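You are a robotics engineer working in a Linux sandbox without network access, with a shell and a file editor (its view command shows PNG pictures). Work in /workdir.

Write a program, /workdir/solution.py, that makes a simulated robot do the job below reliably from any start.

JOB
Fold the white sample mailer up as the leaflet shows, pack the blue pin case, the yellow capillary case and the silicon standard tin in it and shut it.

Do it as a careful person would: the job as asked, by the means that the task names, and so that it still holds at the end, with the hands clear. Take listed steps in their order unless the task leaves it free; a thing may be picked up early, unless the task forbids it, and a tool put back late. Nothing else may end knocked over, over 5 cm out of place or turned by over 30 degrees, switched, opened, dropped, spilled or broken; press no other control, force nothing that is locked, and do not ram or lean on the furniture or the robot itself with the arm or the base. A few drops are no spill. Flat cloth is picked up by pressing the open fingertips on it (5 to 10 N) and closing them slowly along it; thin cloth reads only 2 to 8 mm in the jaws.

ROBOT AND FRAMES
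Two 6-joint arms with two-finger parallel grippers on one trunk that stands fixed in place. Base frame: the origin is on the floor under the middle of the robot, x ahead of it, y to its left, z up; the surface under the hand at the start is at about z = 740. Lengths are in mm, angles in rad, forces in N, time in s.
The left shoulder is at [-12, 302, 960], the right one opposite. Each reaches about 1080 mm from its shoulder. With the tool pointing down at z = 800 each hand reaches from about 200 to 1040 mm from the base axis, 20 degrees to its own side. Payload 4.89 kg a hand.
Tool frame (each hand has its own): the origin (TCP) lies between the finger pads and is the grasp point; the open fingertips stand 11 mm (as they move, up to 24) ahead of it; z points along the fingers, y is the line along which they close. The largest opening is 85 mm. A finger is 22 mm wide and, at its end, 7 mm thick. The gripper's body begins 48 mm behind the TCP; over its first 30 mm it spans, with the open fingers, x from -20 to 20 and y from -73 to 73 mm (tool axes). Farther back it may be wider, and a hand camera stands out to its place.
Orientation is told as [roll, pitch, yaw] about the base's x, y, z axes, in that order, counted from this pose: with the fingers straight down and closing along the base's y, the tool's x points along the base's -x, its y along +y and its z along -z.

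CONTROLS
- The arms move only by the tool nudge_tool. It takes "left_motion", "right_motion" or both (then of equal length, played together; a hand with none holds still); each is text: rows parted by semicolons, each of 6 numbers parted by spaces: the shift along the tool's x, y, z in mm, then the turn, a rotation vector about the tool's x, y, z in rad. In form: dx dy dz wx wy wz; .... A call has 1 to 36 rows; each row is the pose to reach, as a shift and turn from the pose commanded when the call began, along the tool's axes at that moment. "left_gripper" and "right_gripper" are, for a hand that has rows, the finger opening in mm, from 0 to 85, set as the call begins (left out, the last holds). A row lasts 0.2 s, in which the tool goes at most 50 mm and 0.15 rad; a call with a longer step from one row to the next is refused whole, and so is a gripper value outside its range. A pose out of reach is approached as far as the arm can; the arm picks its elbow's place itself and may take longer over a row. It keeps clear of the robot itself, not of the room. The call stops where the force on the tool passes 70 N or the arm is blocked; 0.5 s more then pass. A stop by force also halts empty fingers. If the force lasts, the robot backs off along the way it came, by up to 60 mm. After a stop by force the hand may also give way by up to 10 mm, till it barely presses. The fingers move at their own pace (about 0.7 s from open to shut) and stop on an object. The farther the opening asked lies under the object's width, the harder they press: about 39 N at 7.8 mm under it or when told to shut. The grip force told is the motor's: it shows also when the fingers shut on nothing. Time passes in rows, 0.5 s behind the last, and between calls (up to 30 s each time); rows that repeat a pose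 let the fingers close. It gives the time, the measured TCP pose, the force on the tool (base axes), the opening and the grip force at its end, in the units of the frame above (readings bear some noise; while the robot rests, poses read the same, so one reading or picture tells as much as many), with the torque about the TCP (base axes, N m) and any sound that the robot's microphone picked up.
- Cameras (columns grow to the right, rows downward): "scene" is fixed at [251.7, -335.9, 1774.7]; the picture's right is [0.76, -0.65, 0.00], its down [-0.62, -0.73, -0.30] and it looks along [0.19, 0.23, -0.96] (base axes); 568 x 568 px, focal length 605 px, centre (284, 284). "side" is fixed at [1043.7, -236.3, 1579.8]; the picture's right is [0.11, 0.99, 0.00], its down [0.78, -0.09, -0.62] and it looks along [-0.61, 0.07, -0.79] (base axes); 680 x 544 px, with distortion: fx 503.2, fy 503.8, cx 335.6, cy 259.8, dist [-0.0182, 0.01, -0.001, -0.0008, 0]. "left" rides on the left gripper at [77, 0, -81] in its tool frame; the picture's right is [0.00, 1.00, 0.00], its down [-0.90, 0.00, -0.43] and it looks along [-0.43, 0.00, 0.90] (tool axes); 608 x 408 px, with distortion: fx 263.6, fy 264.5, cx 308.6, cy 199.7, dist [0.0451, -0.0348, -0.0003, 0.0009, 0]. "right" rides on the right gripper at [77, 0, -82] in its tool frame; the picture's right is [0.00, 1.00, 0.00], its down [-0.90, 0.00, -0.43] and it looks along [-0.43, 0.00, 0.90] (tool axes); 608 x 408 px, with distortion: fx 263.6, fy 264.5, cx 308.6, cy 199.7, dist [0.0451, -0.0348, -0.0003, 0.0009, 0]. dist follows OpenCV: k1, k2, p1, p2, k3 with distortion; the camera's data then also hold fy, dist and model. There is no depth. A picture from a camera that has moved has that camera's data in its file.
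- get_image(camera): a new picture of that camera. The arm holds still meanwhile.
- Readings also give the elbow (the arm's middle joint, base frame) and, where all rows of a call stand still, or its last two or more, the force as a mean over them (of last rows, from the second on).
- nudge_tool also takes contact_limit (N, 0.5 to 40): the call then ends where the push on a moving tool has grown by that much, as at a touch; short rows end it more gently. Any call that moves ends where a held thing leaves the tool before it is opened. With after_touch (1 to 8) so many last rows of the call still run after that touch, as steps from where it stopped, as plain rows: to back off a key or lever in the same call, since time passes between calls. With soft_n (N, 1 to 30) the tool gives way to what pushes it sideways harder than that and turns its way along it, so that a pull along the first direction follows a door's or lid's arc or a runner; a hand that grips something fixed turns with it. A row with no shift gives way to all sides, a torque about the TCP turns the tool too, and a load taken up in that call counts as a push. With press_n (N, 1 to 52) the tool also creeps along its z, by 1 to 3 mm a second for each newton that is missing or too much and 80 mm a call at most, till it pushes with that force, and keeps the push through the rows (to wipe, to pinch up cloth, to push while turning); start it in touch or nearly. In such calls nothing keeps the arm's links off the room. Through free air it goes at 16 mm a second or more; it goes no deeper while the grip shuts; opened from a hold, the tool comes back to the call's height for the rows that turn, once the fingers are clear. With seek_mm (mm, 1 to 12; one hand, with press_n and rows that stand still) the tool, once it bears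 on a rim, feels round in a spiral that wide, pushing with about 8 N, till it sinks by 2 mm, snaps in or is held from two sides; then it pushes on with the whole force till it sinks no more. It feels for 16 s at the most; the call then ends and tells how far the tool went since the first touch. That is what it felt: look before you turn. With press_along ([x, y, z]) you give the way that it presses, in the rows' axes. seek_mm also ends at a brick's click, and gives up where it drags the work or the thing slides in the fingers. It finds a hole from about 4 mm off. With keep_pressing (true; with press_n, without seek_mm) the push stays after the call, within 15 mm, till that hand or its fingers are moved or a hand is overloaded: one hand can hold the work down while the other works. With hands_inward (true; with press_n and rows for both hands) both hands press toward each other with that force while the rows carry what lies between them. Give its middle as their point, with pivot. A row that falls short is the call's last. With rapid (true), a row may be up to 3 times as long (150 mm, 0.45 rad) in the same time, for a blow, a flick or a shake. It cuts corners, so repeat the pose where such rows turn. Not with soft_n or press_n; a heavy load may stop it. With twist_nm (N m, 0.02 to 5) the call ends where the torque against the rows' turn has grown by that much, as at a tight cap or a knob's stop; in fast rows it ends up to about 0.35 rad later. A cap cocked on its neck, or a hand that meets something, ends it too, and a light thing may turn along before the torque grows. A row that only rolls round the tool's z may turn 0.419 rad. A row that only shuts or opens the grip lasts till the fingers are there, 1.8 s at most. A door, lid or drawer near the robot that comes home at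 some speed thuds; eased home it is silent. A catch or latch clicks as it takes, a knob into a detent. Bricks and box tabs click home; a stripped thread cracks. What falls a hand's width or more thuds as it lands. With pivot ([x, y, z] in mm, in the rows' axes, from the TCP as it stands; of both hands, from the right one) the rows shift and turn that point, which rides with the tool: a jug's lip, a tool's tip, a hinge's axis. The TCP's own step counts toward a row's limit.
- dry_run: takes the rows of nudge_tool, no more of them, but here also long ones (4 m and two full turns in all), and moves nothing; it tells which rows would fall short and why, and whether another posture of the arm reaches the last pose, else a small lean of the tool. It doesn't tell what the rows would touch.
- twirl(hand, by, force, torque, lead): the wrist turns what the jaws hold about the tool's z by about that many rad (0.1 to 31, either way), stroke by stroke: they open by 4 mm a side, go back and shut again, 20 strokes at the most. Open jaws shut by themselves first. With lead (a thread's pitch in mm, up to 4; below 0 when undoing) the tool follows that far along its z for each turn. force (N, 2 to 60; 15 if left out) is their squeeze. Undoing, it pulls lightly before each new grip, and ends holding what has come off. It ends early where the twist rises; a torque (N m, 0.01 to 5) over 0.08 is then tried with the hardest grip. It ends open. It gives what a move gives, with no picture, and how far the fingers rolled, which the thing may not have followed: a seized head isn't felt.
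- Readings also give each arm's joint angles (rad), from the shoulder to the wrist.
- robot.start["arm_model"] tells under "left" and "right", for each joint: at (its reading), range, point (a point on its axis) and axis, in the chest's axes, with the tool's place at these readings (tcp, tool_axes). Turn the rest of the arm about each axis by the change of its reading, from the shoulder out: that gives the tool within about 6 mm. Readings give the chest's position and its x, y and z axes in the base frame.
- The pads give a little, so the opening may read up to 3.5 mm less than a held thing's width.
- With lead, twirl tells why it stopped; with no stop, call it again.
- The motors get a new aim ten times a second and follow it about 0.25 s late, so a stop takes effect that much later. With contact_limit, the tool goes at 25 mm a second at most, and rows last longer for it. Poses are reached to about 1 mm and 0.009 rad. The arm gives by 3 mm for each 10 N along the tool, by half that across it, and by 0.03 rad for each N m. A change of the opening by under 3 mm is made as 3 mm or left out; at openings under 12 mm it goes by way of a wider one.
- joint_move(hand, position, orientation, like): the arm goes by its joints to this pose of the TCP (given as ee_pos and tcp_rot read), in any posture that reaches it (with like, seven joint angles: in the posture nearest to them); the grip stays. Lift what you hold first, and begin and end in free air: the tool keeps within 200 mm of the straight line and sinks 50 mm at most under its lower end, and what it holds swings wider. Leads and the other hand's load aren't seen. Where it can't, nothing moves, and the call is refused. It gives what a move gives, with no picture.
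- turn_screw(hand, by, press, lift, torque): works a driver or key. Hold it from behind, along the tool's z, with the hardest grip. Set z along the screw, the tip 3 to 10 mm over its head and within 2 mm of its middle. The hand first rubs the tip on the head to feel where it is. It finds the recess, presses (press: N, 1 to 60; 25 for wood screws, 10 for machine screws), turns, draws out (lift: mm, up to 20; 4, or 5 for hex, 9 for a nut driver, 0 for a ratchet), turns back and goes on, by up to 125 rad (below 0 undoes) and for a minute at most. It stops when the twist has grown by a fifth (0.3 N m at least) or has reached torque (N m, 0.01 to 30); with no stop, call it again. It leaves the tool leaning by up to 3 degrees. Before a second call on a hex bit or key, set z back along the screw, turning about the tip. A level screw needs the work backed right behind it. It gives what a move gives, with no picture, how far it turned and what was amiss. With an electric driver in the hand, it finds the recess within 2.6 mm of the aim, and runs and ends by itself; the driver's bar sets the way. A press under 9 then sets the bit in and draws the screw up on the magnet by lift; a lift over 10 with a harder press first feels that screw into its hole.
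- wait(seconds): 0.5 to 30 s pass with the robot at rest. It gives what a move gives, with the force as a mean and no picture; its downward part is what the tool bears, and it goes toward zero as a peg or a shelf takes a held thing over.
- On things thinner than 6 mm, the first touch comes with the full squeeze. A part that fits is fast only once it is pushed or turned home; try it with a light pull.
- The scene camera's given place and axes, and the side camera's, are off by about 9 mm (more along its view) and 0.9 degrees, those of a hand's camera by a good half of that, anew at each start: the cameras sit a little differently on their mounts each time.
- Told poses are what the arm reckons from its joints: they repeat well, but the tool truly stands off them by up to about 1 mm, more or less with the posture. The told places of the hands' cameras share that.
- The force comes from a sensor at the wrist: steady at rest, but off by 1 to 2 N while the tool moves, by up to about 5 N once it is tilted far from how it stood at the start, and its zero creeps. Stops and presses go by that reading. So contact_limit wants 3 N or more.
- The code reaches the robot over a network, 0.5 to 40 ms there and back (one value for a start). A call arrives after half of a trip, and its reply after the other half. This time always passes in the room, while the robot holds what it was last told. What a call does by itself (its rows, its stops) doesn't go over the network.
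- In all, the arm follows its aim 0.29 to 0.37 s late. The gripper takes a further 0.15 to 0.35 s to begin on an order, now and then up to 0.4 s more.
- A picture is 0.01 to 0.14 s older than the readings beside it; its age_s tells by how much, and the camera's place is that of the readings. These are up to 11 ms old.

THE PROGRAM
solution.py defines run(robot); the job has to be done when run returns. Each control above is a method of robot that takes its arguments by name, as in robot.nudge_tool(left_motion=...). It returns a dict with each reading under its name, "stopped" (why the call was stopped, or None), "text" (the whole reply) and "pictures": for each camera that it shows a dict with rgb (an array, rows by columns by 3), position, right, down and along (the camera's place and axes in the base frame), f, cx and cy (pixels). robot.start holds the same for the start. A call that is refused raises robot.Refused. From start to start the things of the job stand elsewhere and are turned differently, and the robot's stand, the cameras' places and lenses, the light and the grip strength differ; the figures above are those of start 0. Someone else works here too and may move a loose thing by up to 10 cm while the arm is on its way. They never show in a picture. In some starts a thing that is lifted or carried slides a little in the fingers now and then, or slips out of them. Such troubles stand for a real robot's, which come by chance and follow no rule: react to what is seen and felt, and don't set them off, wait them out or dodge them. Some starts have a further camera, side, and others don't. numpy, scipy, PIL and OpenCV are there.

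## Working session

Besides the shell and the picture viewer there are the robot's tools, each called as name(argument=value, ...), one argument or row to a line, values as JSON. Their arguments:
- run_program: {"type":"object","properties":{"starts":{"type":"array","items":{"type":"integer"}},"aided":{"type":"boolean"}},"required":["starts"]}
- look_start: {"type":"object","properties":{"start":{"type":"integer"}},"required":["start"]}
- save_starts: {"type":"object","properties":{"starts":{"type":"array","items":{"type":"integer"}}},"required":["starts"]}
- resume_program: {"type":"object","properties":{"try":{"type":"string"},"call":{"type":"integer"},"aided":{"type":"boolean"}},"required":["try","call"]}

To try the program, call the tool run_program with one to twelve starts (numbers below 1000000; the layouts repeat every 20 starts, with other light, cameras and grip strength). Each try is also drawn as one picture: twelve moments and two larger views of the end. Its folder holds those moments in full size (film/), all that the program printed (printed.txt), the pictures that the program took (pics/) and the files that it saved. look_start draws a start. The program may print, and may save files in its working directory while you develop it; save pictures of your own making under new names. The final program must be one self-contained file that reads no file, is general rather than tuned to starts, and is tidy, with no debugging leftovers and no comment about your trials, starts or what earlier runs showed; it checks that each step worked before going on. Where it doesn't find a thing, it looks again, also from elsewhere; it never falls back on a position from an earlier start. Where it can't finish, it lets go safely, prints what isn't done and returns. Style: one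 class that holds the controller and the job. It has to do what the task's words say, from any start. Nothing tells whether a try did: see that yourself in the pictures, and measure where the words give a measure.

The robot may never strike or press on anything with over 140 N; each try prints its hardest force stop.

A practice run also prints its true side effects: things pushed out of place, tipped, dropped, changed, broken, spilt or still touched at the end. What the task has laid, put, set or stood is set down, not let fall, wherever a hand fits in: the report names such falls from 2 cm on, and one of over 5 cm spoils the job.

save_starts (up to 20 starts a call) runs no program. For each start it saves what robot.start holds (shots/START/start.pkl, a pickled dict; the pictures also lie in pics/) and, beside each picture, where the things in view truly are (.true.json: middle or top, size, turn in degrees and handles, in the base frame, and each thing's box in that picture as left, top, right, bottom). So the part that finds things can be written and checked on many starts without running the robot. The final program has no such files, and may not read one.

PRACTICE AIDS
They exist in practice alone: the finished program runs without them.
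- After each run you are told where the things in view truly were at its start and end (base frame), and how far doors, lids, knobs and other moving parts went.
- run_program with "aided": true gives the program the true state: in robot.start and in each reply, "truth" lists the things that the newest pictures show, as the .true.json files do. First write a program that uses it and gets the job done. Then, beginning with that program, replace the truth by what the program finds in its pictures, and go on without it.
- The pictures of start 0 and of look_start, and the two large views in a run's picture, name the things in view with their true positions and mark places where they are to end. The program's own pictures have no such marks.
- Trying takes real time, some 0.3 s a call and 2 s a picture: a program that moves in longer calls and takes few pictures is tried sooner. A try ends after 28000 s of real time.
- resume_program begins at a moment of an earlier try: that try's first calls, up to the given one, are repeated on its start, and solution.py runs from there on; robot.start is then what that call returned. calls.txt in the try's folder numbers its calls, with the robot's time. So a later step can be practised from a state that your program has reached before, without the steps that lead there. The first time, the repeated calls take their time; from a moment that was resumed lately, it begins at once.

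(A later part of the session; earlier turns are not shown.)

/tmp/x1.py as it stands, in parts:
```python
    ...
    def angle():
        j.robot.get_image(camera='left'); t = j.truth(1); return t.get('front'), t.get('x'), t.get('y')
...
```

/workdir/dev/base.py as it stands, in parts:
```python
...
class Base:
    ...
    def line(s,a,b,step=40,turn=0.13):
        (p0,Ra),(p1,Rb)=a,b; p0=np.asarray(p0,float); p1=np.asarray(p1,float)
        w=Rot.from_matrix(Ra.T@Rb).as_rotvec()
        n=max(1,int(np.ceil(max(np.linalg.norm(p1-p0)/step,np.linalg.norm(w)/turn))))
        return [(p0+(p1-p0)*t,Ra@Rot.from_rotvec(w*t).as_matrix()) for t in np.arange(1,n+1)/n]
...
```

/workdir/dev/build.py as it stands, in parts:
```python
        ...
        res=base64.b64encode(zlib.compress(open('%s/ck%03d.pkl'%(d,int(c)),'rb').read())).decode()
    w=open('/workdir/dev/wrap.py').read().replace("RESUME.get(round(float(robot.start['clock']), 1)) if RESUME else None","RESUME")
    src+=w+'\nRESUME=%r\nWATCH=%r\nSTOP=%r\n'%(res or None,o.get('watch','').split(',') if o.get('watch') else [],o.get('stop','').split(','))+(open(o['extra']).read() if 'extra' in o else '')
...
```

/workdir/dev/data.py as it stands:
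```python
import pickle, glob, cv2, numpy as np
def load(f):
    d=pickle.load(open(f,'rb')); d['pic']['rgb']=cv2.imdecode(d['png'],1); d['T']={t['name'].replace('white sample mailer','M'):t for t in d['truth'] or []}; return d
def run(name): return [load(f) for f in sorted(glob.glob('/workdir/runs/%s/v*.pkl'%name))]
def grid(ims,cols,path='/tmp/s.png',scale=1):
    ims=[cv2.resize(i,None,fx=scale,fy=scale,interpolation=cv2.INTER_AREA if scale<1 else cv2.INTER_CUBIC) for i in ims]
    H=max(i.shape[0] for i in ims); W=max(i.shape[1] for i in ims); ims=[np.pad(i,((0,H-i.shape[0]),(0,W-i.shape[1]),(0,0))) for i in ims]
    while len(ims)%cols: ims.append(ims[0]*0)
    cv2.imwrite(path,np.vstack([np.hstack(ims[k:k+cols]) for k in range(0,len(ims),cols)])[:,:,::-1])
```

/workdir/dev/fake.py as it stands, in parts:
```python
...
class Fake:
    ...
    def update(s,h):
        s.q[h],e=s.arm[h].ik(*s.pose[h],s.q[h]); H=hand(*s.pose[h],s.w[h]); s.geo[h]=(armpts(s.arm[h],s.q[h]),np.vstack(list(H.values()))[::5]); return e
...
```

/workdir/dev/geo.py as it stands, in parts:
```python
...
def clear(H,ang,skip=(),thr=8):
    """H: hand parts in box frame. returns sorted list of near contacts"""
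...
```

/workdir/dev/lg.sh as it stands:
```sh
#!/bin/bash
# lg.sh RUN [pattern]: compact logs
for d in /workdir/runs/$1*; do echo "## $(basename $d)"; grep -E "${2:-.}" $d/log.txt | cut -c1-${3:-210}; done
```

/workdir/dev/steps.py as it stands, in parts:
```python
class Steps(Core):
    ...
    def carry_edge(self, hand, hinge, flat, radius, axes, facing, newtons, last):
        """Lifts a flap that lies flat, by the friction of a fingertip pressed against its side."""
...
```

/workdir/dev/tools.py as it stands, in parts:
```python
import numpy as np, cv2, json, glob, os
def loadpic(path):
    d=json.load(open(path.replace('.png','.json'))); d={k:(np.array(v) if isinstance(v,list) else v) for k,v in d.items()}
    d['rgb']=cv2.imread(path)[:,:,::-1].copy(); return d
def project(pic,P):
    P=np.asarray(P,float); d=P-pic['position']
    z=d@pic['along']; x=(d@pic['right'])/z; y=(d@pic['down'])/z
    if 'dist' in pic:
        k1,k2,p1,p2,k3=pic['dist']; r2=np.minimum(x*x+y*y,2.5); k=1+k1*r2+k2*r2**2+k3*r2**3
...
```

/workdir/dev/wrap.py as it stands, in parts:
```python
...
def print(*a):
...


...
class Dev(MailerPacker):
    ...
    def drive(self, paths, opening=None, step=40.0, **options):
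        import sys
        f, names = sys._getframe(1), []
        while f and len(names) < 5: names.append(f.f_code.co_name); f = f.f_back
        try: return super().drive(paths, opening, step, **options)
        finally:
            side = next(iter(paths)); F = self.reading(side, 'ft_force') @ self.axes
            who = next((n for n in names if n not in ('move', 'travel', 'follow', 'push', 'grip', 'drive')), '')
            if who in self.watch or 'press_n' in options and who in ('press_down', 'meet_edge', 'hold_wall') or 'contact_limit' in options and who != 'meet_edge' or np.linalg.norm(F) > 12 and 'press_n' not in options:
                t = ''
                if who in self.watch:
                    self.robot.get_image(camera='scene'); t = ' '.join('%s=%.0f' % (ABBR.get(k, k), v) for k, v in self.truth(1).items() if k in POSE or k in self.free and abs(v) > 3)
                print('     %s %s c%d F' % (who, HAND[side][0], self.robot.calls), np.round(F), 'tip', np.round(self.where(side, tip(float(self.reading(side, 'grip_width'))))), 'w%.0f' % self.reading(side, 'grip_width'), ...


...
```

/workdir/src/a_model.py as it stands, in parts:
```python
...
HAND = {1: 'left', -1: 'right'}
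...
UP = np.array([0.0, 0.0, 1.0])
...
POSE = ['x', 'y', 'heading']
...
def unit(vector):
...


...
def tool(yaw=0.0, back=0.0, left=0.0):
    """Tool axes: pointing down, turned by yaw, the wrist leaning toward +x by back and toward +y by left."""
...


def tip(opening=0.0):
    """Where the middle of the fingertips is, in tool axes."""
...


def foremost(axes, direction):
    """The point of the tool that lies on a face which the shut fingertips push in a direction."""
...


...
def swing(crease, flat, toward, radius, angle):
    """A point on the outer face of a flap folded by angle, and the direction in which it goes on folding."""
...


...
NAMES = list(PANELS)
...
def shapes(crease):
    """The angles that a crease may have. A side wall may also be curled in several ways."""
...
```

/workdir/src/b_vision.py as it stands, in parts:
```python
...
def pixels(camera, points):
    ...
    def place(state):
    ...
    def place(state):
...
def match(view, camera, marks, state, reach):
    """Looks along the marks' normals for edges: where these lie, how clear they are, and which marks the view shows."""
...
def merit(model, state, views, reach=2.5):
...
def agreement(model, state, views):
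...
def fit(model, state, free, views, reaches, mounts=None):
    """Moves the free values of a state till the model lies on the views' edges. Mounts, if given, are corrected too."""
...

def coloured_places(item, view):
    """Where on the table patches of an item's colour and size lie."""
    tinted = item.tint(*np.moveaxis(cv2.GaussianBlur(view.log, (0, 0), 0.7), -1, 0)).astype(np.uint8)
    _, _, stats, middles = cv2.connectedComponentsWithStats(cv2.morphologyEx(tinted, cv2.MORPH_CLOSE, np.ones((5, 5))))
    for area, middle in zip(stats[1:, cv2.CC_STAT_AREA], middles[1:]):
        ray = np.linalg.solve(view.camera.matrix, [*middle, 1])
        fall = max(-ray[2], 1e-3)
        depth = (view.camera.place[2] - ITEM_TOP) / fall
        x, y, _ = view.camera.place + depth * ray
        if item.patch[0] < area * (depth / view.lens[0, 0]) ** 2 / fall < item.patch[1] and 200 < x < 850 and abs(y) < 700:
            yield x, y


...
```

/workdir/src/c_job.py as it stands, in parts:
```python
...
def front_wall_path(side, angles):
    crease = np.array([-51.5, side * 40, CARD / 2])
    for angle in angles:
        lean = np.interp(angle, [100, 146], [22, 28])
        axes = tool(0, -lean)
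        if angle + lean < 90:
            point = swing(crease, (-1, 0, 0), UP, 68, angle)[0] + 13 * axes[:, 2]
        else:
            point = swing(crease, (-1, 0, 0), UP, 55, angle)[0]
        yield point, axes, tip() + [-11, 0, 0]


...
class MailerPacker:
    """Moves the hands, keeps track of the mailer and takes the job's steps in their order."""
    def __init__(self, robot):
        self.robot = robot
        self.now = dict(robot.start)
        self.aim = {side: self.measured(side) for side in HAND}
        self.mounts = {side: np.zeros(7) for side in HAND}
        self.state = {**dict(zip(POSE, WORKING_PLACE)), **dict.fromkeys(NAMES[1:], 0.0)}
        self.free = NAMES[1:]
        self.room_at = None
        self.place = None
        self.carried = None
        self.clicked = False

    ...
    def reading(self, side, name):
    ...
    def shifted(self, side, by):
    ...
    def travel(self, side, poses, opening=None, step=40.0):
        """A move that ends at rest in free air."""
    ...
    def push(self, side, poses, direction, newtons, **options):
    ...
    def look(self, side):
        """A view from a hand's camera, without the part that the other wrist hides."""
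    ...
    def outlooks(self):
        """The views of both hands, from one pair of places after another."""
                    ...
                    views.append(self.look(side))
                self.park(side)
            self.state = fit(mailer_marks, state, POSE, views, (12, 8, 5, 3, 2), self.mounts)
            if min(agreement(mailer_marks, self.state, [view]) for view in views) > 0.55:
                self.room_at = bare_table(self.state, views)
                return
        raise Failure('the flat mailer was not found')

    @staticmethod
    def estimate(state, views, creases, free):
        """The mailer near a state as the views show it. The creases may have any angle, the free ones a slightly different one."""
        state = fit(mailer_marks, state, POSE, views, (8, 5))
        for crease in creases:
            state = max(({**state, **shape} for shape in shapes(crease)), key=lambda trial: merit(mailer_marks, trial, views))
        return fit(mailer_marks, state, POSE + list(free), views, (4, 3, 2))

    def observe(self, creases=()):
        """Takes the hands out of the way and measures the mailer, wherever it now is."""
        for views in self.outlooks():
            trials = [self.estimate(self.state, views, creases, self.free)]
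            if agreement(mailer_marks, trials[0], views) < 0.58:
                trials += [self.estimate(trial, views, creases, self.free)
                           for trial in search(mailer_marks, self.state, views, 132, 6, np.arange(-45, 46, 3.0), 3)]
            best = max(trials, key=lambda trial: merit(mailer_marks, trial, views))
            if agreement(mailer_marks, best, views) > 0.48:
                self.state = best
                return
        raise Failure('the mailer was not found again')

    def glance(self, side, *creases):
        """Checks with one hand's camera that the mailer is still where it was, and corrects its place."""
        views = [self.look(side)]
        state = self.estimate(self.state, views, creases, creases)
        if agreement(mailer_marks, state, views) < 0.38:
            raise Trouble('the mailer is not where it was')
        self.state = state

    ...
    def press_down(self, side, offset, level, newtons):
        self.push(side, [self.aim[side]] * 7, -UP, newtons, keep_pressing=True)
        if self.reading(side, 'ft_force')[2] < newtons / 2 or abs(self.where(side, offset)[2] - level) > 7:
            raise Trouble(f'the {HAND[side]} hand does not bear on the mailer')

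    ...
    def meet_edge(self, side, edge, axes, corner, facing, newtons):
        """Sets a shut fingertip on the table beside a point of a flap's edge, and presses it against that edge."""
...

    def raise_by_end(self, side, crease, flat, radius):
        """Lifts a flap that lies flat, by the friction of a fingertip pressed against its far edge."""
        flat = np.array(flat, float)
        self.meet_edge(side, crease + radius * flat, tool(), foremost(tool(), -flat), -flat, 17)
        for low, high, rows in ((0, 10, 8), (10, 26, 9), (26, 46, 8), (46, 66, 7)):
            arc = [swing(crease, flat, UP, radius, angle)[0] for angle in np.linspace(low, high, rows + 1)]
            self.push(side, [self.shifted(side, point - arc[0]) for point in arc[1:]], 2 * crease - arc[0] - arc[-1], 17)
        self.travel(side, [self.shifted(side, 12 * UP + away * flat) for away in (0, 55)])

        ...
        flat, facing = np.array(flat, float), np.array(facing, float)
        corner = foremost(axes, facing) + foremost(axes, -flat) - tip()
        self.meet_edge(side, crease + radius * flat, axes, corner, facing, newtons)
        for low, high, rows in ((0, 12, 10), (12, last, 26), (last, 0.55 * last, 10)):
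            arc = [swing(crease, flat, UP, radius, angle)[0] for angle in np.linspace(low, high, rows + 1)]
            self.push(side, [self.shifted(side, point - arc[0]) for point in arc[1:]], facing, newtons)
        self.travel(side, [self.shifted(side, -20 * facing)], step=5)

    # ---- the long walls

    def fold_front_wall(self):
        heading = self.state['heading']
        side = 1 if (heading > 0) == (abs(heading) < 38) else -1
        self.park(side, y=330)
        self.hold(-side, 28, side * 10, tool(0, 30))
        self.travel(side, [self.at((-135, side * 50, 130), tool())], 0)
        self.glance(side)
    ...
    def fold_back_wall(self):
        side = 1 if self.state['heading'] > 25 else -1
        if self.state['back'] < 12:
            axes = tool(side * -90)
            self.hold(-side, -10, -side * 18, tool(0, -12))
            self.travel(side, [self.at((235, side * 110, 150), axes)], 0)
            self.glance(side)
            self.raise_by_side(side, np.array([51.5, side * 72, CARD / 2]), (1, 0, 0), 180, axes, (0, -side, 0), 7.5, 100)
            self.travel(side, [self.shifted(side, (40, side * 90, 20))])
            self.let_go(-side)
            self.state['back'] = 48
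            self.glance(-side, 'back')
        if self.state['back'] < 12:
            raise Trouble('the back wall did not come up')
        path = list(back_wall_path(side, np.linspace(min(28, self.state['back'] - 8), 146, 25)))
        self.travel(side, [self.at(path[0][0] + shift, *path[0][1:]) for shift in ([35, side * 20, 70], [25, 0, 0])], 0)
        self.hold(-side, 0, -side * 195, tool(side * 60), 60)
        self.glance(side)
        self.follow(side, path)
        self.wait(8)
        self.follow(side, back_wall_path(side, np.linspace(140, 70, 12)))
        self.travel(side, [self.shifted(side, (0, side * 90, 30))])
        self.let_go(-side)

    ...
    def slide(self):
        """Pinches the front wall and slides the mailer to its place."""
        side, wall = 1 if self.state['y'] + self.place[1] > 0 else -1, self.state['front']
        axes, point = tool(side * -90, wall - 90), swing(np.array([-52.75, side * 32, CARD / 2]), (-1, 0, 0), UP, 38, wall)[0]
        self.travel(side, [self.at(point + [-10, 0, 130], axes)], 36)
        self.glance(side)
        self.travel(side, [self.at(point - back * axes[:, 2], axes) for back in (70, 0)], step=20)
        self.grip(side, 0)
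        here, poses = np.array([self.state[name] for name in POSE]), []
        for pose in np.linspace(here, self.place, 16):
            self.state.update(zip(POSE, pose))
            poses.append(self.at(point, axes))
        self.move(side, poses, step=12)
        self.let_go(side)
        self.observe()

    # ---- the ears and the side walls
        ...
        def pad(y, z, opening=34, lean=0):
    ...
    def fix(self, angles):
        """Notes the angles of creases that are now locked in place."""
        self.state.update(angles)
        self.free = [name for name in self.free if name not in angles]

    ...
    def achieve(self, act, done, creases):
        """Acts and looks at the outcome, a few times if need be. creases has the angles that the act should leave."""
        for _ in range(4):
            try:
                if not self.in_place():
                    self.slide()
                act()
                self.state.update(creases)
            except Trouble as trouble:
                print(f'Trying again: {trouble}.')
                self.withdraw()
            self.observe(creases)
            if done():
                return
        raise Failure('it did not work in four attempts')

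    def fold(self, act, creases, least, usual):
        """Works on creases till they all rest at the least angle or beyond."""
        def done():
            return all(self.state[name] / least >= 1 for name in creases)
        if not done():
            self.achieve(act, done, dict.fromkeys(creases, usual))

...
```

```bash
cd /workdir && dev/lg.sh 040 . 200
```

```text
## 040_start12
  OBS c21 t35 a0.89 466 18 1
  mounts [ 2.3 -0.5 -3.  -0.5  0.4  0.3  0.3] [-2.5 -2.6 -4.9  0.4 -0.2  0.2  0.4]
== fold_front_wall c21 t35
  glr c24 t41 a0.90 466 19(17) 1
     press_down r c26 F [-10.  -6.  40.] tip [28. 11.  8.] w86 
  gll c28 t48 a0.86 466 19(17) 1
     meet_edge l c31 F [-0.  0.  1.] tip [-132.   40.   -0.] w0 
     meet_edge l c32 F [-17.   5.   6.] tip [-126.   41.    0.] w0 
     raise_by_end l c34 F [-14.   4.  -0.] tip [-123.   41.   10.] w0 Fro=8 x=472 y=18 heading=-1
     raise_by_end l c36 F [-16.   2.   3.] tip [-118.   41.   29.] w0 Fro=25 x=472 y=18 heading=-1
     raise_by_end l c38 F [-13.   3.   8.] tip [-102.   41.   50.] w0 Fro=48 x=472 y=18 heading=-1
     raise_by_end l c40 F [-8.  2. 11.] tip [-79.  40.  65.] w0 Fro=70 x=472 y=18 heading=-1
     raise_by_end l c42 F [ 1.  0. -0.] tip [-132.   41.   73.] w0 Fro=33 x=472 y=18 heading=-1
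  gll c43 t66 a0.68 471 20(18) -0 Fro=33
     > c49 stopped in row 4 (right hand): the held thing left the tool; the commanded pose is now the measured one
  OBS c53 t91 a0.83 471 19 -0 Fro=83 lfEar=-0(-7) rfEar=2(-7)
== fold_back_wall c53 t91
  gll c55 t94 a0.74 471 18 -0
     press_down l c57 F [-5.  6. 41.] tip [-9. 17.  4.] w86 
  glr c59 t101 a0.82 471 18 -0
     meet_edge r c62 F [-1. -3.  2.] tip [238. -84.   0.] w0 
     meet_edge r c63 F [ 1. -6.  3.] tip [239. -82.   0.] w0 
     raise_by_side r c65 F [ 2. -6. -1.] tip [235. -81.  36.] w0 Fro=84 Bac=8 Lid=5 lfEar=-7 rfEar=-7 x=471 y=18 heading=0
     raise_by_side r c67 F [ 2. -9.  3.] tip [ 30. -82. 180.] w0 Fro=84 Bac=89 Lid=10 lfEar=-7 rfEar=-7 x=472 y=18 heading=1
     raise_by_side r c69 F [-1. -4. -0.] tip [163. -79. 147.] w0 Fro=84 Bac=51 lfEar=-7 rfEar=-7 x=472 y=18 heading=1
     raise_by_side r c71 F [1. 1. 0.] tip [164. -97. 148.] w0 Fro=84 Bac=36 lfEar=-7 rfEar=-7 x=472 y=18 heading=1
  gll c74 t126 a0.68 471 19 1 Bac=36
  gll c77 t133 a0.68 470 20(18) 0
     press_down l c79 F [-6.  2. 40.] tip [  1. 195.   2.] w63 
  glr c80 t137 a0.64 470 19 1
     fold_back_wall r c81 F [ 6. -3. 11.] tip [ 19. -30.  37.] w0 
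     > c85 stopped in row 3 (left hand): the held thing left the tool; the commanded pose is now the measured one
  OBS c89 t163 a0.75 472 20(18) 0 Fro=83 Bac=84 lfEar=-2(-7) lWal=-4 lRid=4(-0) lLin=4(0) rfEar=-1(-7)
  place [420.  70.   0.]
== slide c89 t163
  gll c91 t168 a0.73 472 20(18) 0
  OBS c99 t183 a0.72 420(418) 70(68) 0 Fro=81 Bac=83 lfEar=-5 lWal=-6 lRid=4(-0) lLin=3 rfEar=0(-7)
== fold_ears -1 c99 t183
  gll c101 t186 a0.65 419 70(68) 0
     press_down l c103 F [-6.  2. 39.] tip [-4. 75.  4.] w86 
  glr c104 t190 a0.72 420(418) 70(68) -0
  glr c110 t208 a0.52 418 70(68) 1
  OBS c119 t224 a0.56 419 71 1 Fro=84 Bac=75 Lid=9 Tuc=5(1) lfEar=-4(-7) lWin=8(0) rbEar=86 rfEar=0(82) rWin=-7(1)
== fold_ears -1 c119 t224
  gll c121 t234 a0.52 420 71 1
     press_down l c123 F [-5.  3. 39.] tip [-3. 74.  3.] w86 
  glr c124 t238 a0.52 419 71 1
  OBS c133 t254 a0.58 419 71 1 Fro=84 Bac=75 Lid=5 Tuc=11(1) lfEar=-4(-7) lWin=15(0) rbEar=87 rfEar=-0(82) rWin=-6(1) rLin=-3(0)
== fold_ears -1 c133 t254
  gll c135 t258 a0.50 419 71 1
     press_down l c137 F [-6.  4. 39.] tip [-4. 75.  3.] w86 
  glr c138 t262 a0.55 419 71 1
  OBS c147 t278 a0.60 419 71 1 Fro=84 Bac=74 Tuc=21(1) lfEar=-4 lWin=22(0) rbEar=87 rfEar=0(82) rLin=-3(0)
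== fold_ears -1 c147 t278
  gll c149 t282 a0.55 420 71 1
     press_down l c151 F [-6.  4. 39.] tip [-4. 75.  3.] w86 
  glr c152 t286 a0.56 419 71 1
  OBS c161 t303 a0.60 419 71 1 Fro=84 Bac=74 Tuc=24(1) lfEar=-4(-7) lWin=23(0) rbEar=87 rfEar=-0(82) rLin=-4(0)
Not done (it did not work in four attempts): fold the ears in; lock the side walls; pack the tin and the two cases; fold the lid's wings and tuck; shut the lid.
END c162 t306
## 040_start13
  OBS c21 t36 a0.85 405 84 -50
  mounts [-0.4  0.2  0.2  0.4 -0.4  0.1  0.2] [-1.2 -3.8  5.2  0.5 -0.  -0.2  0.3]
== fold_front_wall c21 t36
  glr c24 t42 a0.89 406 84 -50
     press_down r c26 F [ -4. -11.  42.] tip [28. 10.  7.] w86 
  gll c28 t49 a0.88 405 85(83) -50
     meet_edge l c31 F [-0.  0.  0.] tip [-131.   40.   -0.] w0 
     > c32 stopped in row 5 (right hand): the force on the tool passed its limit at 70 N (the readings are from after the stop); the commanded pose is now the measured one
     meet_edge l c32 F [0. 0. 1.] tip [-126.   41.    0.] w0 
Trying again: stopped in row 5 (right hand): the force on the tool passed its limit at 70 N (the readings are from after the stop); the commanded pose is now the measured one.
  OBS c37 t64 a0.85 408 82 -51 Fro=0
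== fold_front_wall c37 t64
  glr c40 t68 a0.88 408 82 -51
     press_down r c42 F [ -4. -10.  42.] tip [28. 11.  7.] w86 
  gll c44 t76 a0.87 408 83(81) -51
     meet_edge l c47 F [-0. -0.  0.] tip [-132.   40.    0.] w0 
     meet_edge l c48 F [-16.   2.   2.] tip [-126.   41.    0.] w0 
     raise_by_end l c50 F [-16.   3.  -1.] tip [-125.   41.   11.] w0 Fro=9 x=411 y=80 heading=-51
     raise_by_end l c52 F [1. 0. 0.] tip [-114.   40.   30.] w0 Fro=5 x=411 y=80 heading=-51
     raise_by_end l c54 F [-0.  1. -0.] tip [-77.  40.  33.] w0 Fro=5 x=411 y=80 heading=-51
     raise_by_end l c56 F [-9.  1.  4.] tip [-43.  39.  25.] w0 Fro=5 x=411 y=80 heading=-51
     raise_by_end l c58 F [ 0.  0. -0.] tip [-96.  40.  37.] w0 Fro=5 x=411 y=80 heading=-51
  gll c59 t95 a0.87 411 82(80) -51 Fro=6
Trying again: the front wall did not come up.
  OBS c64 t103 a0.86 412 79(77) -51 Fro=5
== fold_front_wall c64 t103
  glr c67 t109 a0.86 411(413) 79(77) -51
     press_down r c69 F [ -3. -11.  42.] tip [28. 11.  7.] w86 
  gll c71 t116 a0.88 412 79(77) -51
     meet_edge l c74 F [-0.  0.  0.] tip [-133.   40.   -0.] w0 
     meet_edge l c75 F [-18.   3.   4.] tip [-126.   40.    0.] w0 
     raise_by_end l c77 F [-17.   3.   1.] tip [-124.   40.   11.] w0 Fro=14 x=415 y=76 heading=-52
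     raise_by_end l c79 F [-13.   1.   3.] tip [-116.   40.   29.] w0 Fro=31 x=415 y=76 heading=-52
     raise_by_end l c81 F [-6. -1.  2.] tip [-97.  40.  46.] w0 Fro=56 x=415 y=76 heading=-52
     raise_by_end l c83 F [-3.  1.  1.] tip [-71.  40.  51.] w0 Fro=80 x=415 y=76 heading=-52
     raise_by_end l c85 F [ 1. -0.  0.] tip [-124.   40.   64.] w0 Fro=38 x=415 y=76 heading=-52
  gll c86 t135 a0.65 414 78(76) -52 Fro=39
     > c87 left hand out of reach, approached as far as the arm can: row 4 (row 4: the arm would meet the robot's body; short by 25.0 mm and 0.0 rad)
Trying again: the left hand did not get to its place.
     > c88 left hand out of reach, approached as far as the arm can: row 1 (row 1: the arm would meet the robot's body; short by 12.0 mm and 0.0 rad)
  OBS c92 t145 a0.75 416 74 -52 Fro=37
== fold_front_wall c92 t145
  glr c95 t150 a0.74 416 74 -52
     press_down r c97 F [ -4. -10.  42.] tip [29. 11.  7.] w86 
  gll c99 t156 a0.68 416 75(73) -52
     > c100 left hand out of reach, approached as far as the arm can: row 4 (row 4: the arm would meet the robot's body; short by 15.0 mm and 0.0 rad)
Trying again: the left hand did not get to its place.
     > c101 left hand out of reach, approached as far as the arm can: row 1 (row 1: the arm would meet the robot's body; short by 17.0 mm and 0.0 rad)
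  OBS c105 t165 a0.74 419 70 -52 Fro=37
Not done (it did not work in four attempts): fold the long walls up; fold the ears in; lock the side walls; pack the tin and the two cases; fold the lid's wings and tuck; shut the lid.
END c106 t167
## 040_start7
  OBS c21 t35 a0.88 361 -44 14
  mounts [ 2.3  2.5  9.4  0.2 -0.3  0.3  0.5] [ 3.6  4.7  6.2  0.4 -0.1 -0.4 -0. ]
== fold_front_wall c21 t35
  glr c24 t42 a0.89 361 -44 14
     press_down r c26 F [-11.  -4.  42.] tip [29. 11.  7.] w86 
  gll c28 t49 a0.84 361 -44 14
     meet_edge l c31 F [ 0. -1. -0.] tip [-131.   40.    0.] w0 
     meet_edge l c32 F [-16.   1.   4.] tip [-126.   41.   -0.] w0 
     raise_by_end l c34 F [-15.   3.  -0.] tip [-124.   42.   10.] w0 Fro=8 x=365 y=-41 heading=13
     raise_by_end l c36 F [-18.   3.   4.] tip [-118.   42.   29.] w0 Fro=25 x=365 y=-41 heading=13
     raise_by_end l c38 F [-13.   2.   8.] tip [-103.   41.   50.] w0 Fro=48 x=365 y=-41 heading=13
     raise_by_end l c40 F [-8.  2. 12.] tip [-80.  41.  64.] w0 Fro=70 x=365 y=-41 heading=13
     raise_by_end l c42 F [ 0. -0.  0.] tip [-133.   41.   72.] w0 Fro=32 x=365 y=-41 heading=13
  gll c43 t67 a0.63 366 -41 13 Fro=33
  OBS c52 t92 a0.83 365 -42 13 Fro=84 lfEar=-6 rfEar=-6
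== fold_back_wall c52 t92
  gll c54 t95 a0.82 365 -43 13
     press_down l c56 F [-2.  5. 38.] tip [-10.  18.   4.] w86 
  glr c58 t102 a0.82 366(364) -42 13
     meet_edge r c61 F [-0.  0.  0.] tip [238. -83.   0.] w0 
     meet_edge r c62 F [ 2. -6.  0.] tip [240. -79.  -0.] w0 
     raise_by_side r c64 F [ 2. -6. -0.] tip [235. -78.  37.] w0 Fro=84 Bac=8 Lid=6 lfEar=-6 rfEar=-6 x=365 y=-41 heading=14
     raise_by_side r c66 F [1. 1. 0.] tip [ 28. -30. 178.] w0 Fro=84 lfEar=-6 rfEar=-6 x=365 y=-41 heading=15
     raise_by_side r c68 F [-0. -0.  0.] tip [163. -10. 148.] w0 Fro=84 lfEar=-6 rfEar=-6 x=365 y=-41 heading=15
     raise_by_side r c70 F [ 0.  1. -0.] tip [162. -31. 149.] w0 Fro=84 lfEar=-6 rfEar=-6 x=365 y=-41 heading=15
  gll c73 t126 a0.80 366 -42 15 Bac=1
Trying again: the back wall did not come up.
  OBS c78 t133 a0.83 366 -42 14 Fro=84 Bac=1 lfEar=-6 rfEar=-6
== fold_back_wall c78 t133
  gll c80 t137 a0.82 366 -42 15
     press_down l c82 F [-2.  4. 39.] tip [-9. 17.  4.] w86 
  glr c84 t144 a0.84 367(365) -42 14
     meet_edge r c87 F [ 1. -2.  1.] tip [239. -82.  -0.] w0 
     meet_edge r c88 F [ 3. -7.  0.] tip [240. -80.   0.] w0 
     raise_by_side r c90 F [ 1. -7. -0.] tip [236. -78.  37.] w0 Fro=84 Bac=8 Lid=5 lfEar=-6 rfEar=-6 x=365 y=-40 heading=15
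     raise_by_side r c92 F [ 1. -9.  2.] tip [ 30. -81. 180.] w0 Fro=84 Bac=89 Lid=10 lfEar=-6 rfEar=-6 x=365 y=-40 heading=16
     raise_by_side r c94 F [-2. -6. -1.] tip [163. -78. 147.] w0 Fro=84 Bac=50 lfEar=-6 rfEar=-6 x=366 y=-40 heading=16
     raise_by_side r c96 F [0. 1. 0.] tip [163. -96. 148.] w0 Fro=84 Bac=36 lfEar=-6 rfEar=-6 x=366 y=-40 heading=16
  gll c99 t168 a0.71 366 -41 16 Bac=38
  gll c102 t175 a0.74 366 -41 15
     press_down l c104 F [-5.  9. 40.] tip [  0. 195.   2.] w66 
  glr c105 t180 a0.66 367(365) -40 16
     > c110 stopped in row 3 (left hand): the held thing left the tool; the commanded pose is now the measured one
  OBS c114 t204 a0.75 366 -41 15 Fro=84 Bac=82 lfEar=-6 rfEar=-6
  place [400. -50.   8.]
== slide c114 t204
  glr c116 t210 a0.77 366 -42(-40) 15
  OBS c124 t225 a0.72 397 -51 8 Fro=85 Bac=79 lfEar=-6 rfEar=-6 rLin=-5(-0)
== fold_ears -1 c124 t225
  gll c126 t228 a0.65 397 -51 8
     press_down l c128 F [-3.  3. 39.] tip [-3. 74.  3.] w86 
  glr c129 t232 a0.74 397 -51 8
  glr c135 t250 a0.71 397 -51 8
  OBS c144 t266 a0.53 399 -50 9 Fro=89 Bac=72 Lid=9(0) lfEar=-3(-6) lLin=-3(0) rbEar=84 rfEar=1(79) rWin=-5(1) rLin=-5(-0)
== fold_ears -1 c144 t266
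  gll c146 t276 a0.45 399 -50 9
     press_down l c148 F [-5.  5. 40.] tip [-4. 74.  3.] w86 
  glr c149 t280 a0.53 399 -50 8
  OBS c158 t297 a0.56 398 -50 8 Fro=90 Bac=72 Lid=4(0) Tuc=11(1) lfEar=-3(-6) lWin=-3(-0) lLin=-4(0) rbEar=84 rfEar=0(87) rWin=-3(1) rLin=-5(-0)
== fold_ears -1 c158 t297
  gll c160 t307 a0.52 399 -50 9
     press_down l c162 F [-5.  8. 40.] tip [-4. 74.  3.] w86 
  glr c163 t311 a0.56 398 -51(-49) 9
  OBS c172 t327 a0.57 399 -50 8 Fro=90 Bac=72 Tuc=20(1) lfEar=-3(-6) lLin=-3(0) rbEar=84 rfEar=1(82) rLin=-5(-0)
== fold_ears -1 c172 t327
  gll c174 t337 a0.51 399 -50 9
     press_down l c176 F [-3.  5. 39.] tip [-3. 74.  3.] w86 
  glr c177 t341 a0.55 399 -50 8
  OBS c186 t358 a0.57 399 -50 8 Fro=90 Bac=72 Tuc=21(1) lfEar=-3(-6) lLin=-3(0) rbEar=84 rfEar=0(83) rLin=-6(-0)
Not done (it did not work in four attempts): fold the ears in; lock the side walls; pack the tin and the two cases; fold the lid's wings and tuck; shut the lid.
END c187 t367
```

```bash
cd /workdir && cat dev/vt.py; cat dev/sheet.py; ls runs/040_start12 | head -80 | tr '\n' ' '; ls runs/040_start12/pics | tr '\n' ' '; cat runs/040_start12/pics/118_right.json | head -50
```

```text
import sys,time; sys.path.insert(0,'/workdir/dev')
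from data import *
from tools import loadpic
exec(open('/workdir/src/a_model.py').read()+open('/workdir/src/b_vision.py').read())
np.set_printoptions(suppress=True,precision=2,linewidth=200)
FLAT=dict(x=420.,y=0.,heading=0.,**{n:0. for n in NAMES[1:]})
def draw(view,state,model=mailer_marks,size=380):
    m=model(state,view.camera); f=match(view,view.camera,m,state,1.5); uv=pixels(view.camera,m.place(state))
    ok=f.shown; a=np.maximum(uv[ok].min(0)-15,0).astype(int); b=(uv[ok].max(0)+15).astype(int)
    im=np.clip(np.exp(view.log)-10,0,255).astype(np.uint8)[a[1]:b[1],a[0]:b[0]]; k=size/max(im.shape[:2]); im=cv2.resize(im,None,fx=k,fy=k,interpolation=cv2.INTER_CUBIC)
    for p,l,c in zip(uv[ok],m.line[ok],f.clear[ok]):
        q=((p-a+0.5)*k-0.5)*16; cv2.circle(im,(int(q[0]),int(q[1])),12,((255,0,0) if c<0.4 else (0,0,255) if l else (0,200,0)),-1,cv2.LINE_AA,4)
    return im
def pose(s): return np.array([s['x'],s['y'],s['heading']])
def view(pic,hand,m): v=make_view(pic,hand); v.camera=mounted(v,m[hand]); return v
def calib(D):
    m={h:np.zeros(7) for h in HAND.values()}; V=[view(d['pic'],d['cam'],m) for d in D[:10]]
    c=search(mailer_marks,FLAT,V[:2],240,8,np.arange(-90,91,3.),1)
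    s=fit(mailer_marks,c[0],POSE,V[:2],(12,8,5),m); s=fit(mailer_marks,s,POSE,V,(12,8,5,3,2),m)
    return V,s,m
def old(run,name,m):
    f=glob.glob('/workdir/runs/%s*/pics/%s*.png'%(run,name))[0]; return view(loadpic(f),f[:-4].split('_')[-1],m)
def short(s): return '%.1f %.1f %.1f | '%tuple(pose(s))+' '.join('%s=%.0f'%(''.join(w[0] for w in n.split()[:-1])+n.split()[-1][:3].title(),s[n]) for n in NAMES[1:] if abs(s[n])>1.5)
def both(**k): return {sd+' '+n.replace('_',' '):v for n,v in k.items() for sd in HAND.values()}
import sys,cv2,numpy as np,glob
# sheet.py run name[:x0,y0,x1,y1] ...  -> /tmp/s.png
run=glob.glob('/workdir/runs/'+sys.argv[1]+'*')[0]; ims=[]; H=int(sys.argv[2]); cols=int(sys.argv[3])
for a in sys.argv[4:]:
    n,*c=a.split(':'); f=sorted(glob.glob(f'{run}/pics/{n}*.png'))[0]; im=cv2.imread(f)
    if c: x0,y0,x1,y1=map(int,c[0].split(',')); im=im[y0:y1,x0:x1]
    im=cv2.resize(im,None,fx=H/im.shape[0],fy=H/im.shape[0],interpolation=cv2.INTER_CUBIC); cv2.putText(im,f.split('/')[-1][:-4],(4,14),0,0.5,(0,255,255),1); ims.append(im)
W=max(i.shape[1] for i in ims); ims=[np.pad(i,((0,0),(0,W-i.shape[1]),(0,0))) for i in ims]
while len(ims)%cols: ims.append(ims[0]*0)
cv2.imwrite('/tmp/s.png',np.vstack([np.hstack(ims[k:k+cols]) for k in range(0,len(ims),cols)]))
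calls.txt ck021.pkl ck053.pkl ck089.pkl ck099.pkl ck119.pkl ck133.pkl ck147.pkl film film.png log.txt pics printed.txt solution.py v002.pkl v003.pkl v005.pkl v007.pkl v009.pkl v011.pkl v014.pkl v016.pkl v018.pkl v020.pkl v024.pkl v028.pkl v043.pkl v052.pkl v053.pkl v055.pkl v059.pkl v074.pkl v077.pkl v080.pkl v088.pkl v089.pkl v091.pkl v098.pkl v099.pkl v101.pkl v104.pkl v110.pkl v118.pkl v119.pkl v121.pkl v124.pkl v132.pkl v133.pkl v135.pkl v138.pkl v146.pkl v147.pkl v149.pkl v152.pkl v160.pkl v161.pkl 000_left.json 000_left.png 000_right.json 000_right.png 000_scene.json 000_scene.png 000_side.json 000_side.png 002_left.json 002_left.png 003_right.json 003_right.png 006_left.json 006_left.png 008_left.json 008_left.png 011_left.json 011_left.png 013_left.json 013_left.png 017_right.json 017_right.png 020_right.json 020_right.png 022_right.json 022_right.png 025_right.json 025_right.png 030_right.json 030_right.png 035_left.json 035_left.png 043_scene.json 043_scene.png 045_scene.json 045_scene.png 047_scene.json 047_scene.png 049_scene.json 049_scene.png 051_scene.json 051_scene.png 052_left.json 052_left.png 064_left.json 064_left.png 065_right.json 065_right.png 068_left.json 068_left.png 073_right.json 073_right.png 080_scene.json 080_scene.png 082_scene.json 082_scene.png 084_scene.json 084_scene.png 086_scene.json 086_scene.png 089_left.json 089_left.png 093_left.json 093_left.png 097_right.json 097_right.png 107_left.json 107_left.png 108_right.json 108_right.png 110_left.json 110_left.png 119_left.json 119_left.png 120_right.json 120_right.png 122_left.json 122_left.png 125_right.json 125_right.png 133_right.json 133_right.png 142_left.json 142_left.png 143_right.json 143_right.png 146_left.json 146_left.png 149_right.json 149_right.png 158_left.json 158_left.png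 159_right.json 159_right.png 161_left.json 161_left.png 165_right.json 165_right.png 174_left.json 174_left.png 175_right.json 175_right.png 177_left.json 177_left.png 180_right.json 180_right.png 189_left.json 189_left.png 190_right.json 190_right.png cat: runs/040_start12/pics/118_right.json: No such file or directory
```

```bash
cd /workdir && cat dev/tools.py && cat > dev/vh.py <<'EOF'
import sys,time,glob,pickle,os; sys.path.insert(0,'/workdir/dev')
from tools import loadpic
exec(open('/workdir/src/a_model.py').read()+open('/workdir/src/b_vision.py').read()+open('/workdir/src/c_job.py').read())
np.set_printoptions(suppress=True,precision=2,linewidth=200)
def looks(run):
    d=glob.glob('/workdir/runs/%s*'%run)[0]; V=sorted(glob.glob(d+'/v*.pkl'),key=lambda f:int(os.path.basename(f)[1:-4]))
    P=sorted([f for f in glob.glob(d+'/pics/*.png') if ('left' in f or 'right' in f) and '/000_' not in f],key=lambda f:int(os.path.basename(f).split('_')[0]))
    P=P[len(P)-len(V):]
    return {int(os.path.basename(v)[1:-4]):(v,p) for v,p in zip(V,P)}
def load(run,c):
    v,p=looks(run)[c]; d=pickle.load(open(v,'rb')); pic=loadpic(p); side=d['side']; assert HAND[side] in p
    class R:
        def get_image(s,camera): return {'pictures':{camera:pic}}
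    j=MailerPacker.__new__(MailerPacker); j.robot=R(); j.mounts=d['mounts']; j.measured=lambda s:d['other']
    view=j.look(side); view.rgb=cv2.undistort(np.ascontiguousarray(pic['rgb']),view.lens,np.array(pic.get('dist',np.zeros(5)),float)); view.d=d
    return view
def draw(view,state,model=mailer_marks,size=420,box=None):
    m=model(state,view.camera); f=match(view,view.camera,m,state,1.5); uv=pixels(view.camera,m.place(state))
    ok=f.shown; a=np.maximum(uv[ok].min(0)-15,0).astype(int); b=(uv[ok].max(0)+15).astype(int)
    if box: a,b=np.array(box[:2]),np.array(box[2:])
    im=view.rgb[a[1]:b[1],a[0]:b[0]]; k=size/max(im.shape[:2]); im=cv2.resize(im,None,fx=k,fy=k,interpolation=cv2.INTER_CUBIC)
    for p,l,c in zip(uv[ok],m.line[ok],f.clear[ok]):
        q=((p-a+0.5)*k-0.5)*16; cv2.circle(im,(int(q[0]),int(q[1])),14,((255,0,0) if c<0.4 else (0,0,255) if l else (0,200,0)),-1,cv2.LINE_AA,4)
    return im
def sheet(ims,cols=2,out='/tmp/s.png'):
    H=max(i.shape[0] for i in ims); W=max(i.shape[1] for i in ims); ims=[np.pad(i,((0,H-i.shape[0]),(0,W-i.shape[1]),(0,0))) for i in ims]
    while len(ims)%cols: ims.append(ims[0]*0)
    cv2.imwrite(out,np.vstack([np.hstack(ims[k:k+cols]) for k in range(0,len(ims),cols)])[...,::-1])
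def short(s): return '%.1f %.1f %.1f | '%tuple(s[n] for n in POSE)+' '.join('%s=%.0f'%(''.join(w[0] for w in n.split()[:-1])+n.split()[-1][:3].title(),s[n]) for n in NAMES[1:] if abs(s[n])>1.5)
def truth(*views):
    t=dict(views[-1].d['state'])
    for v in views: t.update(v.d['truth'])
    return t
EOF
cat > /tmp/a.py <<'EOF'
exec(open('/workdir/dev/vh.py').read())
V=[load('040_start12',c) for c in (118,119)]
t=truth(*V); print(short(t)); t=fit(mailer_marks,t,POSE,V,(4,3)); print(short(t),agreement(mailer_marks,t,V))
print(short(V[0].d['state']))
sheet([draw(v,t,size=600) for v in V])
EOF
python3 /tmp/a.py
```

```text
import numpy as np, cv2, json, glob, os
def loadpic(path):
    d=json.load(open(path.replace('.png','.json'))); d={k:(np.array(v) if isinstance(v,list) else v) for k,v in d.items()}
    d['rgb']=cv2.imread(path)[:,:,::-1].copy(); return d
def project(pic,P):
    P=np.asarray(P,float); d=P-pic['position']
    z=d@pic['along']; x=(d@pic['right'])/z; y=(d@pic['down'])/z
    if 'dist' in pic:
        k1,k2,p1,p2,k3=pic['dist']; r2=np.minimum(x*x+y*y,2.5); k=1+k1*r2+k2*r2**2+k3*r2**3
        x,y=x*k+2*p1*x*y+p2*(r2+2*x*x), y*k+p1*(r2+2*y*y)+2*p2*x*y
    return np.stack([pic['f']*x+pic['cx'],pic.get('fy',pic['f'])*y+pic['cy']],-1)
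def ortho(pic,c,ang,xr,yr,z,res):
    X=np.arange(xr[1],xr[0],-res); Y=np.arange(yr[1],yr[0],-res); XX,YY=np.meshgrid(X,Y,indexing='ij')
    ca,sa=np.cos(ang),np.sin(ang)
    P=np.stack([c[0]+ca*XX-sa*YY,c[1]+sa*XX+ca*YY,XX*0+z],-1); uv=project(pic,P).astype(np.float32)
    return cv2.remap(pic['rgb'],uv[...,0],uv[...,1],cv2.INTER_CUBIC)
419.0 70.0 1.0 | Fro=81 Bac=83 lfEar=-7 lWal=-6 rbEar=87 rfEar=82 rWal=-2
419.8 70.8 0.9 | Fro=81 Bac=83 lfEar=-7 lWal=-6 rbEar=87 rfEar=82 rWal=-2 0.4091040681881099
417.6 69.7 0.6 | Fro=81 Bac=83 lbEar=2 lfEar=-5 lWal=-6 lRid=4 lLin=3 rbEar=83 rfEar=83 rWal=-2 rRid=2
```

View /tmp/s.png

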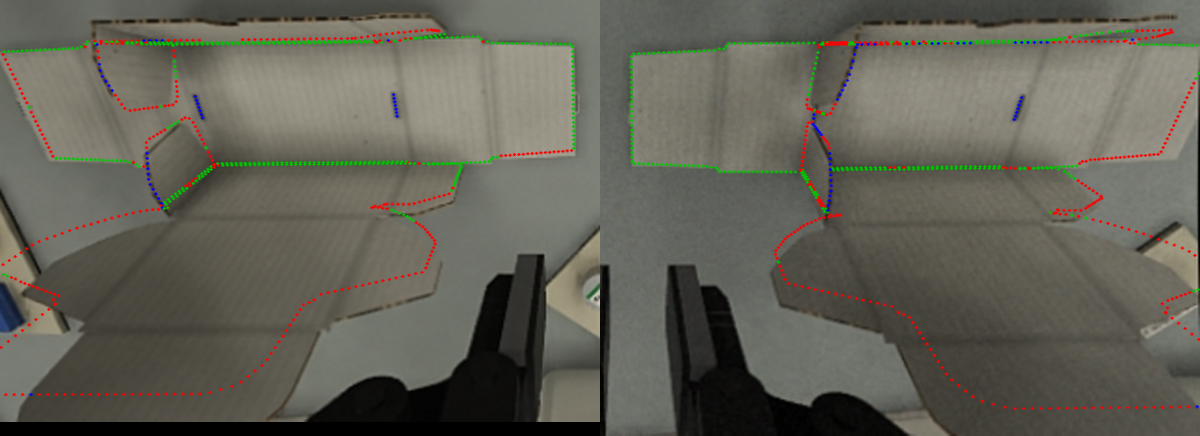

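```bash
cd /workdir && grep -h "passed its limit" -B3 runs/038*/log.txt runs/039*/log.txt | cut -c1-170; grep -n "" runs/040_start13/calls.txt | sed -n 26,36p | cut -c1-260; ls runs/040_start13/film
```

```text
  glr c45 t78 a0.88 410 81 -50
     press_down r c47 F [ -4. -11.  42.] tip [28. 11.  7.] w86 
  gll c49 t84 a0.88 409 81 -50
     > c52 stops so far: 1, the hardest at 73 N | stopped in row 5 (left hand): the force on the tool passed its limit at 73 N (the readings are from after the stop); the
     meet_edge l c52 F [-2. -1.  7.] tip [-128.   41.   -0.] w0 
Trying again: stopped in row 5 (left hand): the force on the tool passed its limit at 73 N (the readings are from after the stop); the commanded pose is now the measured 
--
     press_down r c47 F [-10.  -4.  38.] tip [28. 10.  7.] w86 
  gll c49 t82 a0.82 368 -42 13
     meet_edge l c52 F [-12.   2.   6.] tip [-130.   39.   -0.] w0 
     > c54 stops so far: 1, the hardest at 70 N | stopped in row 3 (right hand): the force on the tool passed its limit at 70 N (the readings are from after the stop); th
Trying again: stopped in row 3 (right hand): the force on the tool passed its limit at 70 N (the readings are from after the stop); the commanded pose is now the measured
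--
     > c89 stops so far: 1, the hardest at 70 N
     > c90 stops so far: 1, the hardest at 70 N
     meet_edge l c90 F [-15.   2.   7.] tip [-129.   40.   -0.] w0 
     > c91 stops so far: 2, the hardest at 70 N | stopped in row 3 (right hand): the force on the tool passed its limit at 70 N (the readings are from after the stop); th
Trying again: stopped in row 3 (right hand): the force on the tool passed its limit at 70 N (the readings are from after the stop); the commanded pose is now the measured
26:26 46.6 s nudge_tool
27:27 49.0 s nudge_tool
28:28 49.0 s get_image
29:29 50.8 s nudge_tool
30:30 52.4 s nudge_tool
31:31 54.1 s nudge_tool
32:32 55.4 s nudge_tool
33:33 58.1 s nudge_tool
34:34 60.8 s nudge_tool
35:35 63.7 s nudge_tool
36:36 63.7 s get_image
00_0s.png
01_21s.png
02_40s.png
03_58s.png
04_76s.png
05_86s.png
06_93s.png
07_106s.png
08_127s.png
09_132s.png
10_145s.png
11_167s.png
```

```bash
cd /workdir && python3 - <<'EOF'
import re
p='src/c_job.py'; s=open(p).read()
def rep(a,b,n=1):
    global s
    assert s.count(a)>=1,a
    s=s.replace(a,b) if n==0 else s.replace(a,b,n)
rep("lean = np.interp(angle, [100, 146], [22, 28])","lean = np.interp(angle, [25, 90, 146], [0, 20, 28])")
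rep("        self.free = NAMES[1:]\n","        self.loose = set()\n")
rep('''    @staticmethod
    def estimate(state, views, creases, free):
        """The mailer near a state as the views show it. The creases may have any angle, the free ones a slightly different one."""
        state = fit(mailer_marks, state, POSE, views, (8, 5))
        for crease in creases:
            state = max(({**state, **shape} for shape in shapes(crease)), key=lambda trial: merit(mailer_marks, trial, views))
        return fit(mailer_marks, state, POSE + list(free), views, (4, 3, 2))

    def observe(self, creases=()):
        """Takes the hands out of the way and measures the mailer, wherever it now is."""
        for views in self.outlooks():
            trials = [self.estimate(self.state, views, creases, self.free)]
            if agreement(mailer_marks, trials[0], views) < 0.58:
                trials += [self.estimate(trial, views, creases, self.free)
''','''    def observe(self):
        """Takes the hands out of the way and measures the mailer, wherever it now is."""
        for views in self.outlooks():
            trials = [measure_mailer(self.state, views, self.loose)]
            if agreement(mailer_marks, trials[0], views) < 0.58:
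                trials += [measure_mailer(trial, views, self.loose)
''')
rep("state = self.estimate(self.state, views, creases, creases)","state = measure_mailer(self.state, views, creases)")
rep("self.free = [name for name in self.free if name not in angles]","self.loose -= set(angles)")
rep("            self.observe(creases)\n","            self.observe()\n")
rep("        if not done():\n            self.achieve(","        self.loose |= set(creases)\n        if not done():\n            self.achieve(")
rep("self.push(side, [self.aim[side]] * 7, -UP, newtons, keep_pressing=True)","""\"\"\"A leaning tool is pressed partly along itself, so that it does not drag the card sideways as it gives.\"\"\"
        self.push(side, [self.aim[side]] * 7, self.aim[side][1][:, 2] @ self.axes - UP, newtons, keep_pressing=True)""")
old=s[s.index("    def raise_by_end("):s.index("    # ---- the long walls")]
new='''    def carry_edge(self, side, crease, flat, radius, stages, newtons, facing=None):
        """Carries a flap's edge along its arc by friction, pressing in a direction or else toward the crease."""
        for low, high, rows in stages:
            arc = [swing(crease, flat, UP, radius, angle)[0] for angle in np.linspace(low, high, rows + 1)]
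            way = unit(2 * crease - arc[0] - arc[-1] if facing is None else facing)
            self.push(side, [self.shifted(side, point - arc[0]) for point in arc[1:]], way, newtons)
            if self.reading(side, 'ft_force') @ self.axes @ way > -2:
                break

    def raise_by_end(self, side, crease, flat, radius):
        """Lifts a flap that lies flat, with a fingertip pressed against its far edge."""
        flat = np.array(flat, float)
        self.meet_edge(side, crease + radius * flat, tool(), foremost(tool(), -flat), -flat, 17)
        self.carry_edge(side, crease, flat, radius, ((0, 10, 8), (10, 26, 9), (26, 46, 8), (46, 66, 7)), 17)
        self.travel(side, [self.shifted(side, 12 * UP + away * flat) for away in (0, 55)])

    def raise_by_side(self, side, crease, flat, radius, axes, facing, newtons, last):
        """Lifts a flap that lies flat, with a fingertip pressed against its side edge."""
        flat, facing = np.array(flat, float), np.array(facing, float)
        corner = foremost(axes, facing) + foremost(axes, -flat) - tip()
        self.meet_edge(side, crease + radius * flat, axes, corner, facing, newtons)
        stages = ((0, 12, 10), (12, 30, 12), (30, 55, 14), (55, last, 16), (last, 0.55 * last, 10))
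        self.carry_edge(side, crease, flat, radius, stages, newtons, facing)
        self.travel(side, [self.shifted(side, -20 * facing)], step=5)

'''
s=s.replace(old,new)
rep("(0, -side, 0), 7.5, 100)","(0, -side, 0), 8.5, 100)")
rep("for _ in range(4):\n            try:","for _ in range(6):\n            try:")
rep("in four attempts","in six attempts")
open(p,'w').write(s)
p='src/b_vision.py'; s=open(p).read()
rep("def coloured_places(",'''def measure_mailer(state, views, creases):
    """The mailer near a state as the views show it. The given creases may have any angle."""
    creases = sorted(creases, key=NAMES.index)
    state = fit(mailer_marks, state, POSE, views, (8, 5))
    for reaches in ((4, 3), (3, 2)):
        for crease in creases:
            state = max([state] + [{**state, **shape} for shape in shapes(crease)], key=lambda trial: merit(mailer_marks, trial, views))
        state = fit(mailer_marks, state, POSE + creases, views, reaches)
    return state


def coloured_places(''')
open(p,'w').write(s)
p='dev/wrap.py'; s=open(p).read()
s=s.replace('self.free','self.loose').replace("'free'","'loose'").replace('free=','loose=')
rep("def observe(self, creases=()):\n        self.creases = creases\n        try: super().observe(creases)","def observe(self):\n        self.creases = self.loose\n        try: super().observe()")
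rep("for n in self.loose if what == 'OBS' and (abs(s[n]) > 3 or abs(t.get(n, 0)) > 3) or n in self.creases])","for n in NAMES[1:] if n in self.creases or what == 'OBS' and n in t and abs(s[n] - t[n]) > 9])")
rep("k in self.loose and abs(v) > 3","abs(v) > 3")
open(p,'w').write(s)
EOF
cat > /tmp/a.py <<'EOF'
exec(open('/workdir/dev/vh.py').read())
for run,cs in (('040_start12',[(118,119),(132,133),(98,99)]),('040_start7',[(143,144),(157,158),(123,124)])):
  for c in cs:
    V=[load(run,k) for k in c]; s=dict(V[0].d['state']); 
    for n in NAMES[1:]:
        if n not in ('front','back','right back ear','right front ear'): s[n]=0.
    t0=time.time(); e=measure_mailer(s,V,['front','back','right back ear','right front ear'])
    print(c,short(e),'a%.2f'%agreement(mailer_marks,e,V),'%.1fs'%(time.time()-t0),{k:round(v) for v_ in V for k,v in v_.d['truth'].items() if abs(v)>9})
    if c==(143,144): sheet([draw(v,e,size=600) for v in V])
EOF
python3 /tmp/a.py
```

```text
(118, 119) 419.2 71.2 1.0 | Fro=71 Bac=74 rbEar=86 rfEar=82 a0.71 3.7s {'right back ear': 87, 'right front ear': 82, 'x': 419, 'y': 70}
(132, 133) 418.9 71.4 1.0 | Fro=72 Bac=74 rbEar=87 rfEar=82 a0.73 3.7s {'right back ear': 87, 'right front ear': 82, 'x': 419, 'y': 70}
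(98, 99) 417.9 70.0 0.3 | Fro=82 Bac=82 rbEar=-2 rfEar=-6 a0.73 4.1s {'x': 418, 'y': 68}
(143, 144) 398.6 -50.0 8.4 | Fro=70 Bac=72 rbEar=84 rfEar=79 a0.68 4.0s {'right back ear': 84, 'right front ear': 79, 'x': 398, 'y': -49}
(157, 158) 398.6 -50.1 8.4 | Fro=74 Bac=72 rbEar=84 rfEar=87 a0.69 3.9s {'right back ear': 84, 'right front ear': 87, 'x': 398, 'y': -49}
(123, 124) 397.6 -50.8 8.0 | Fro=84 Bac=79 rbEar=-2 rfEar=-5 a0.69 3.7s {'x': 397, 'y': -50}
```

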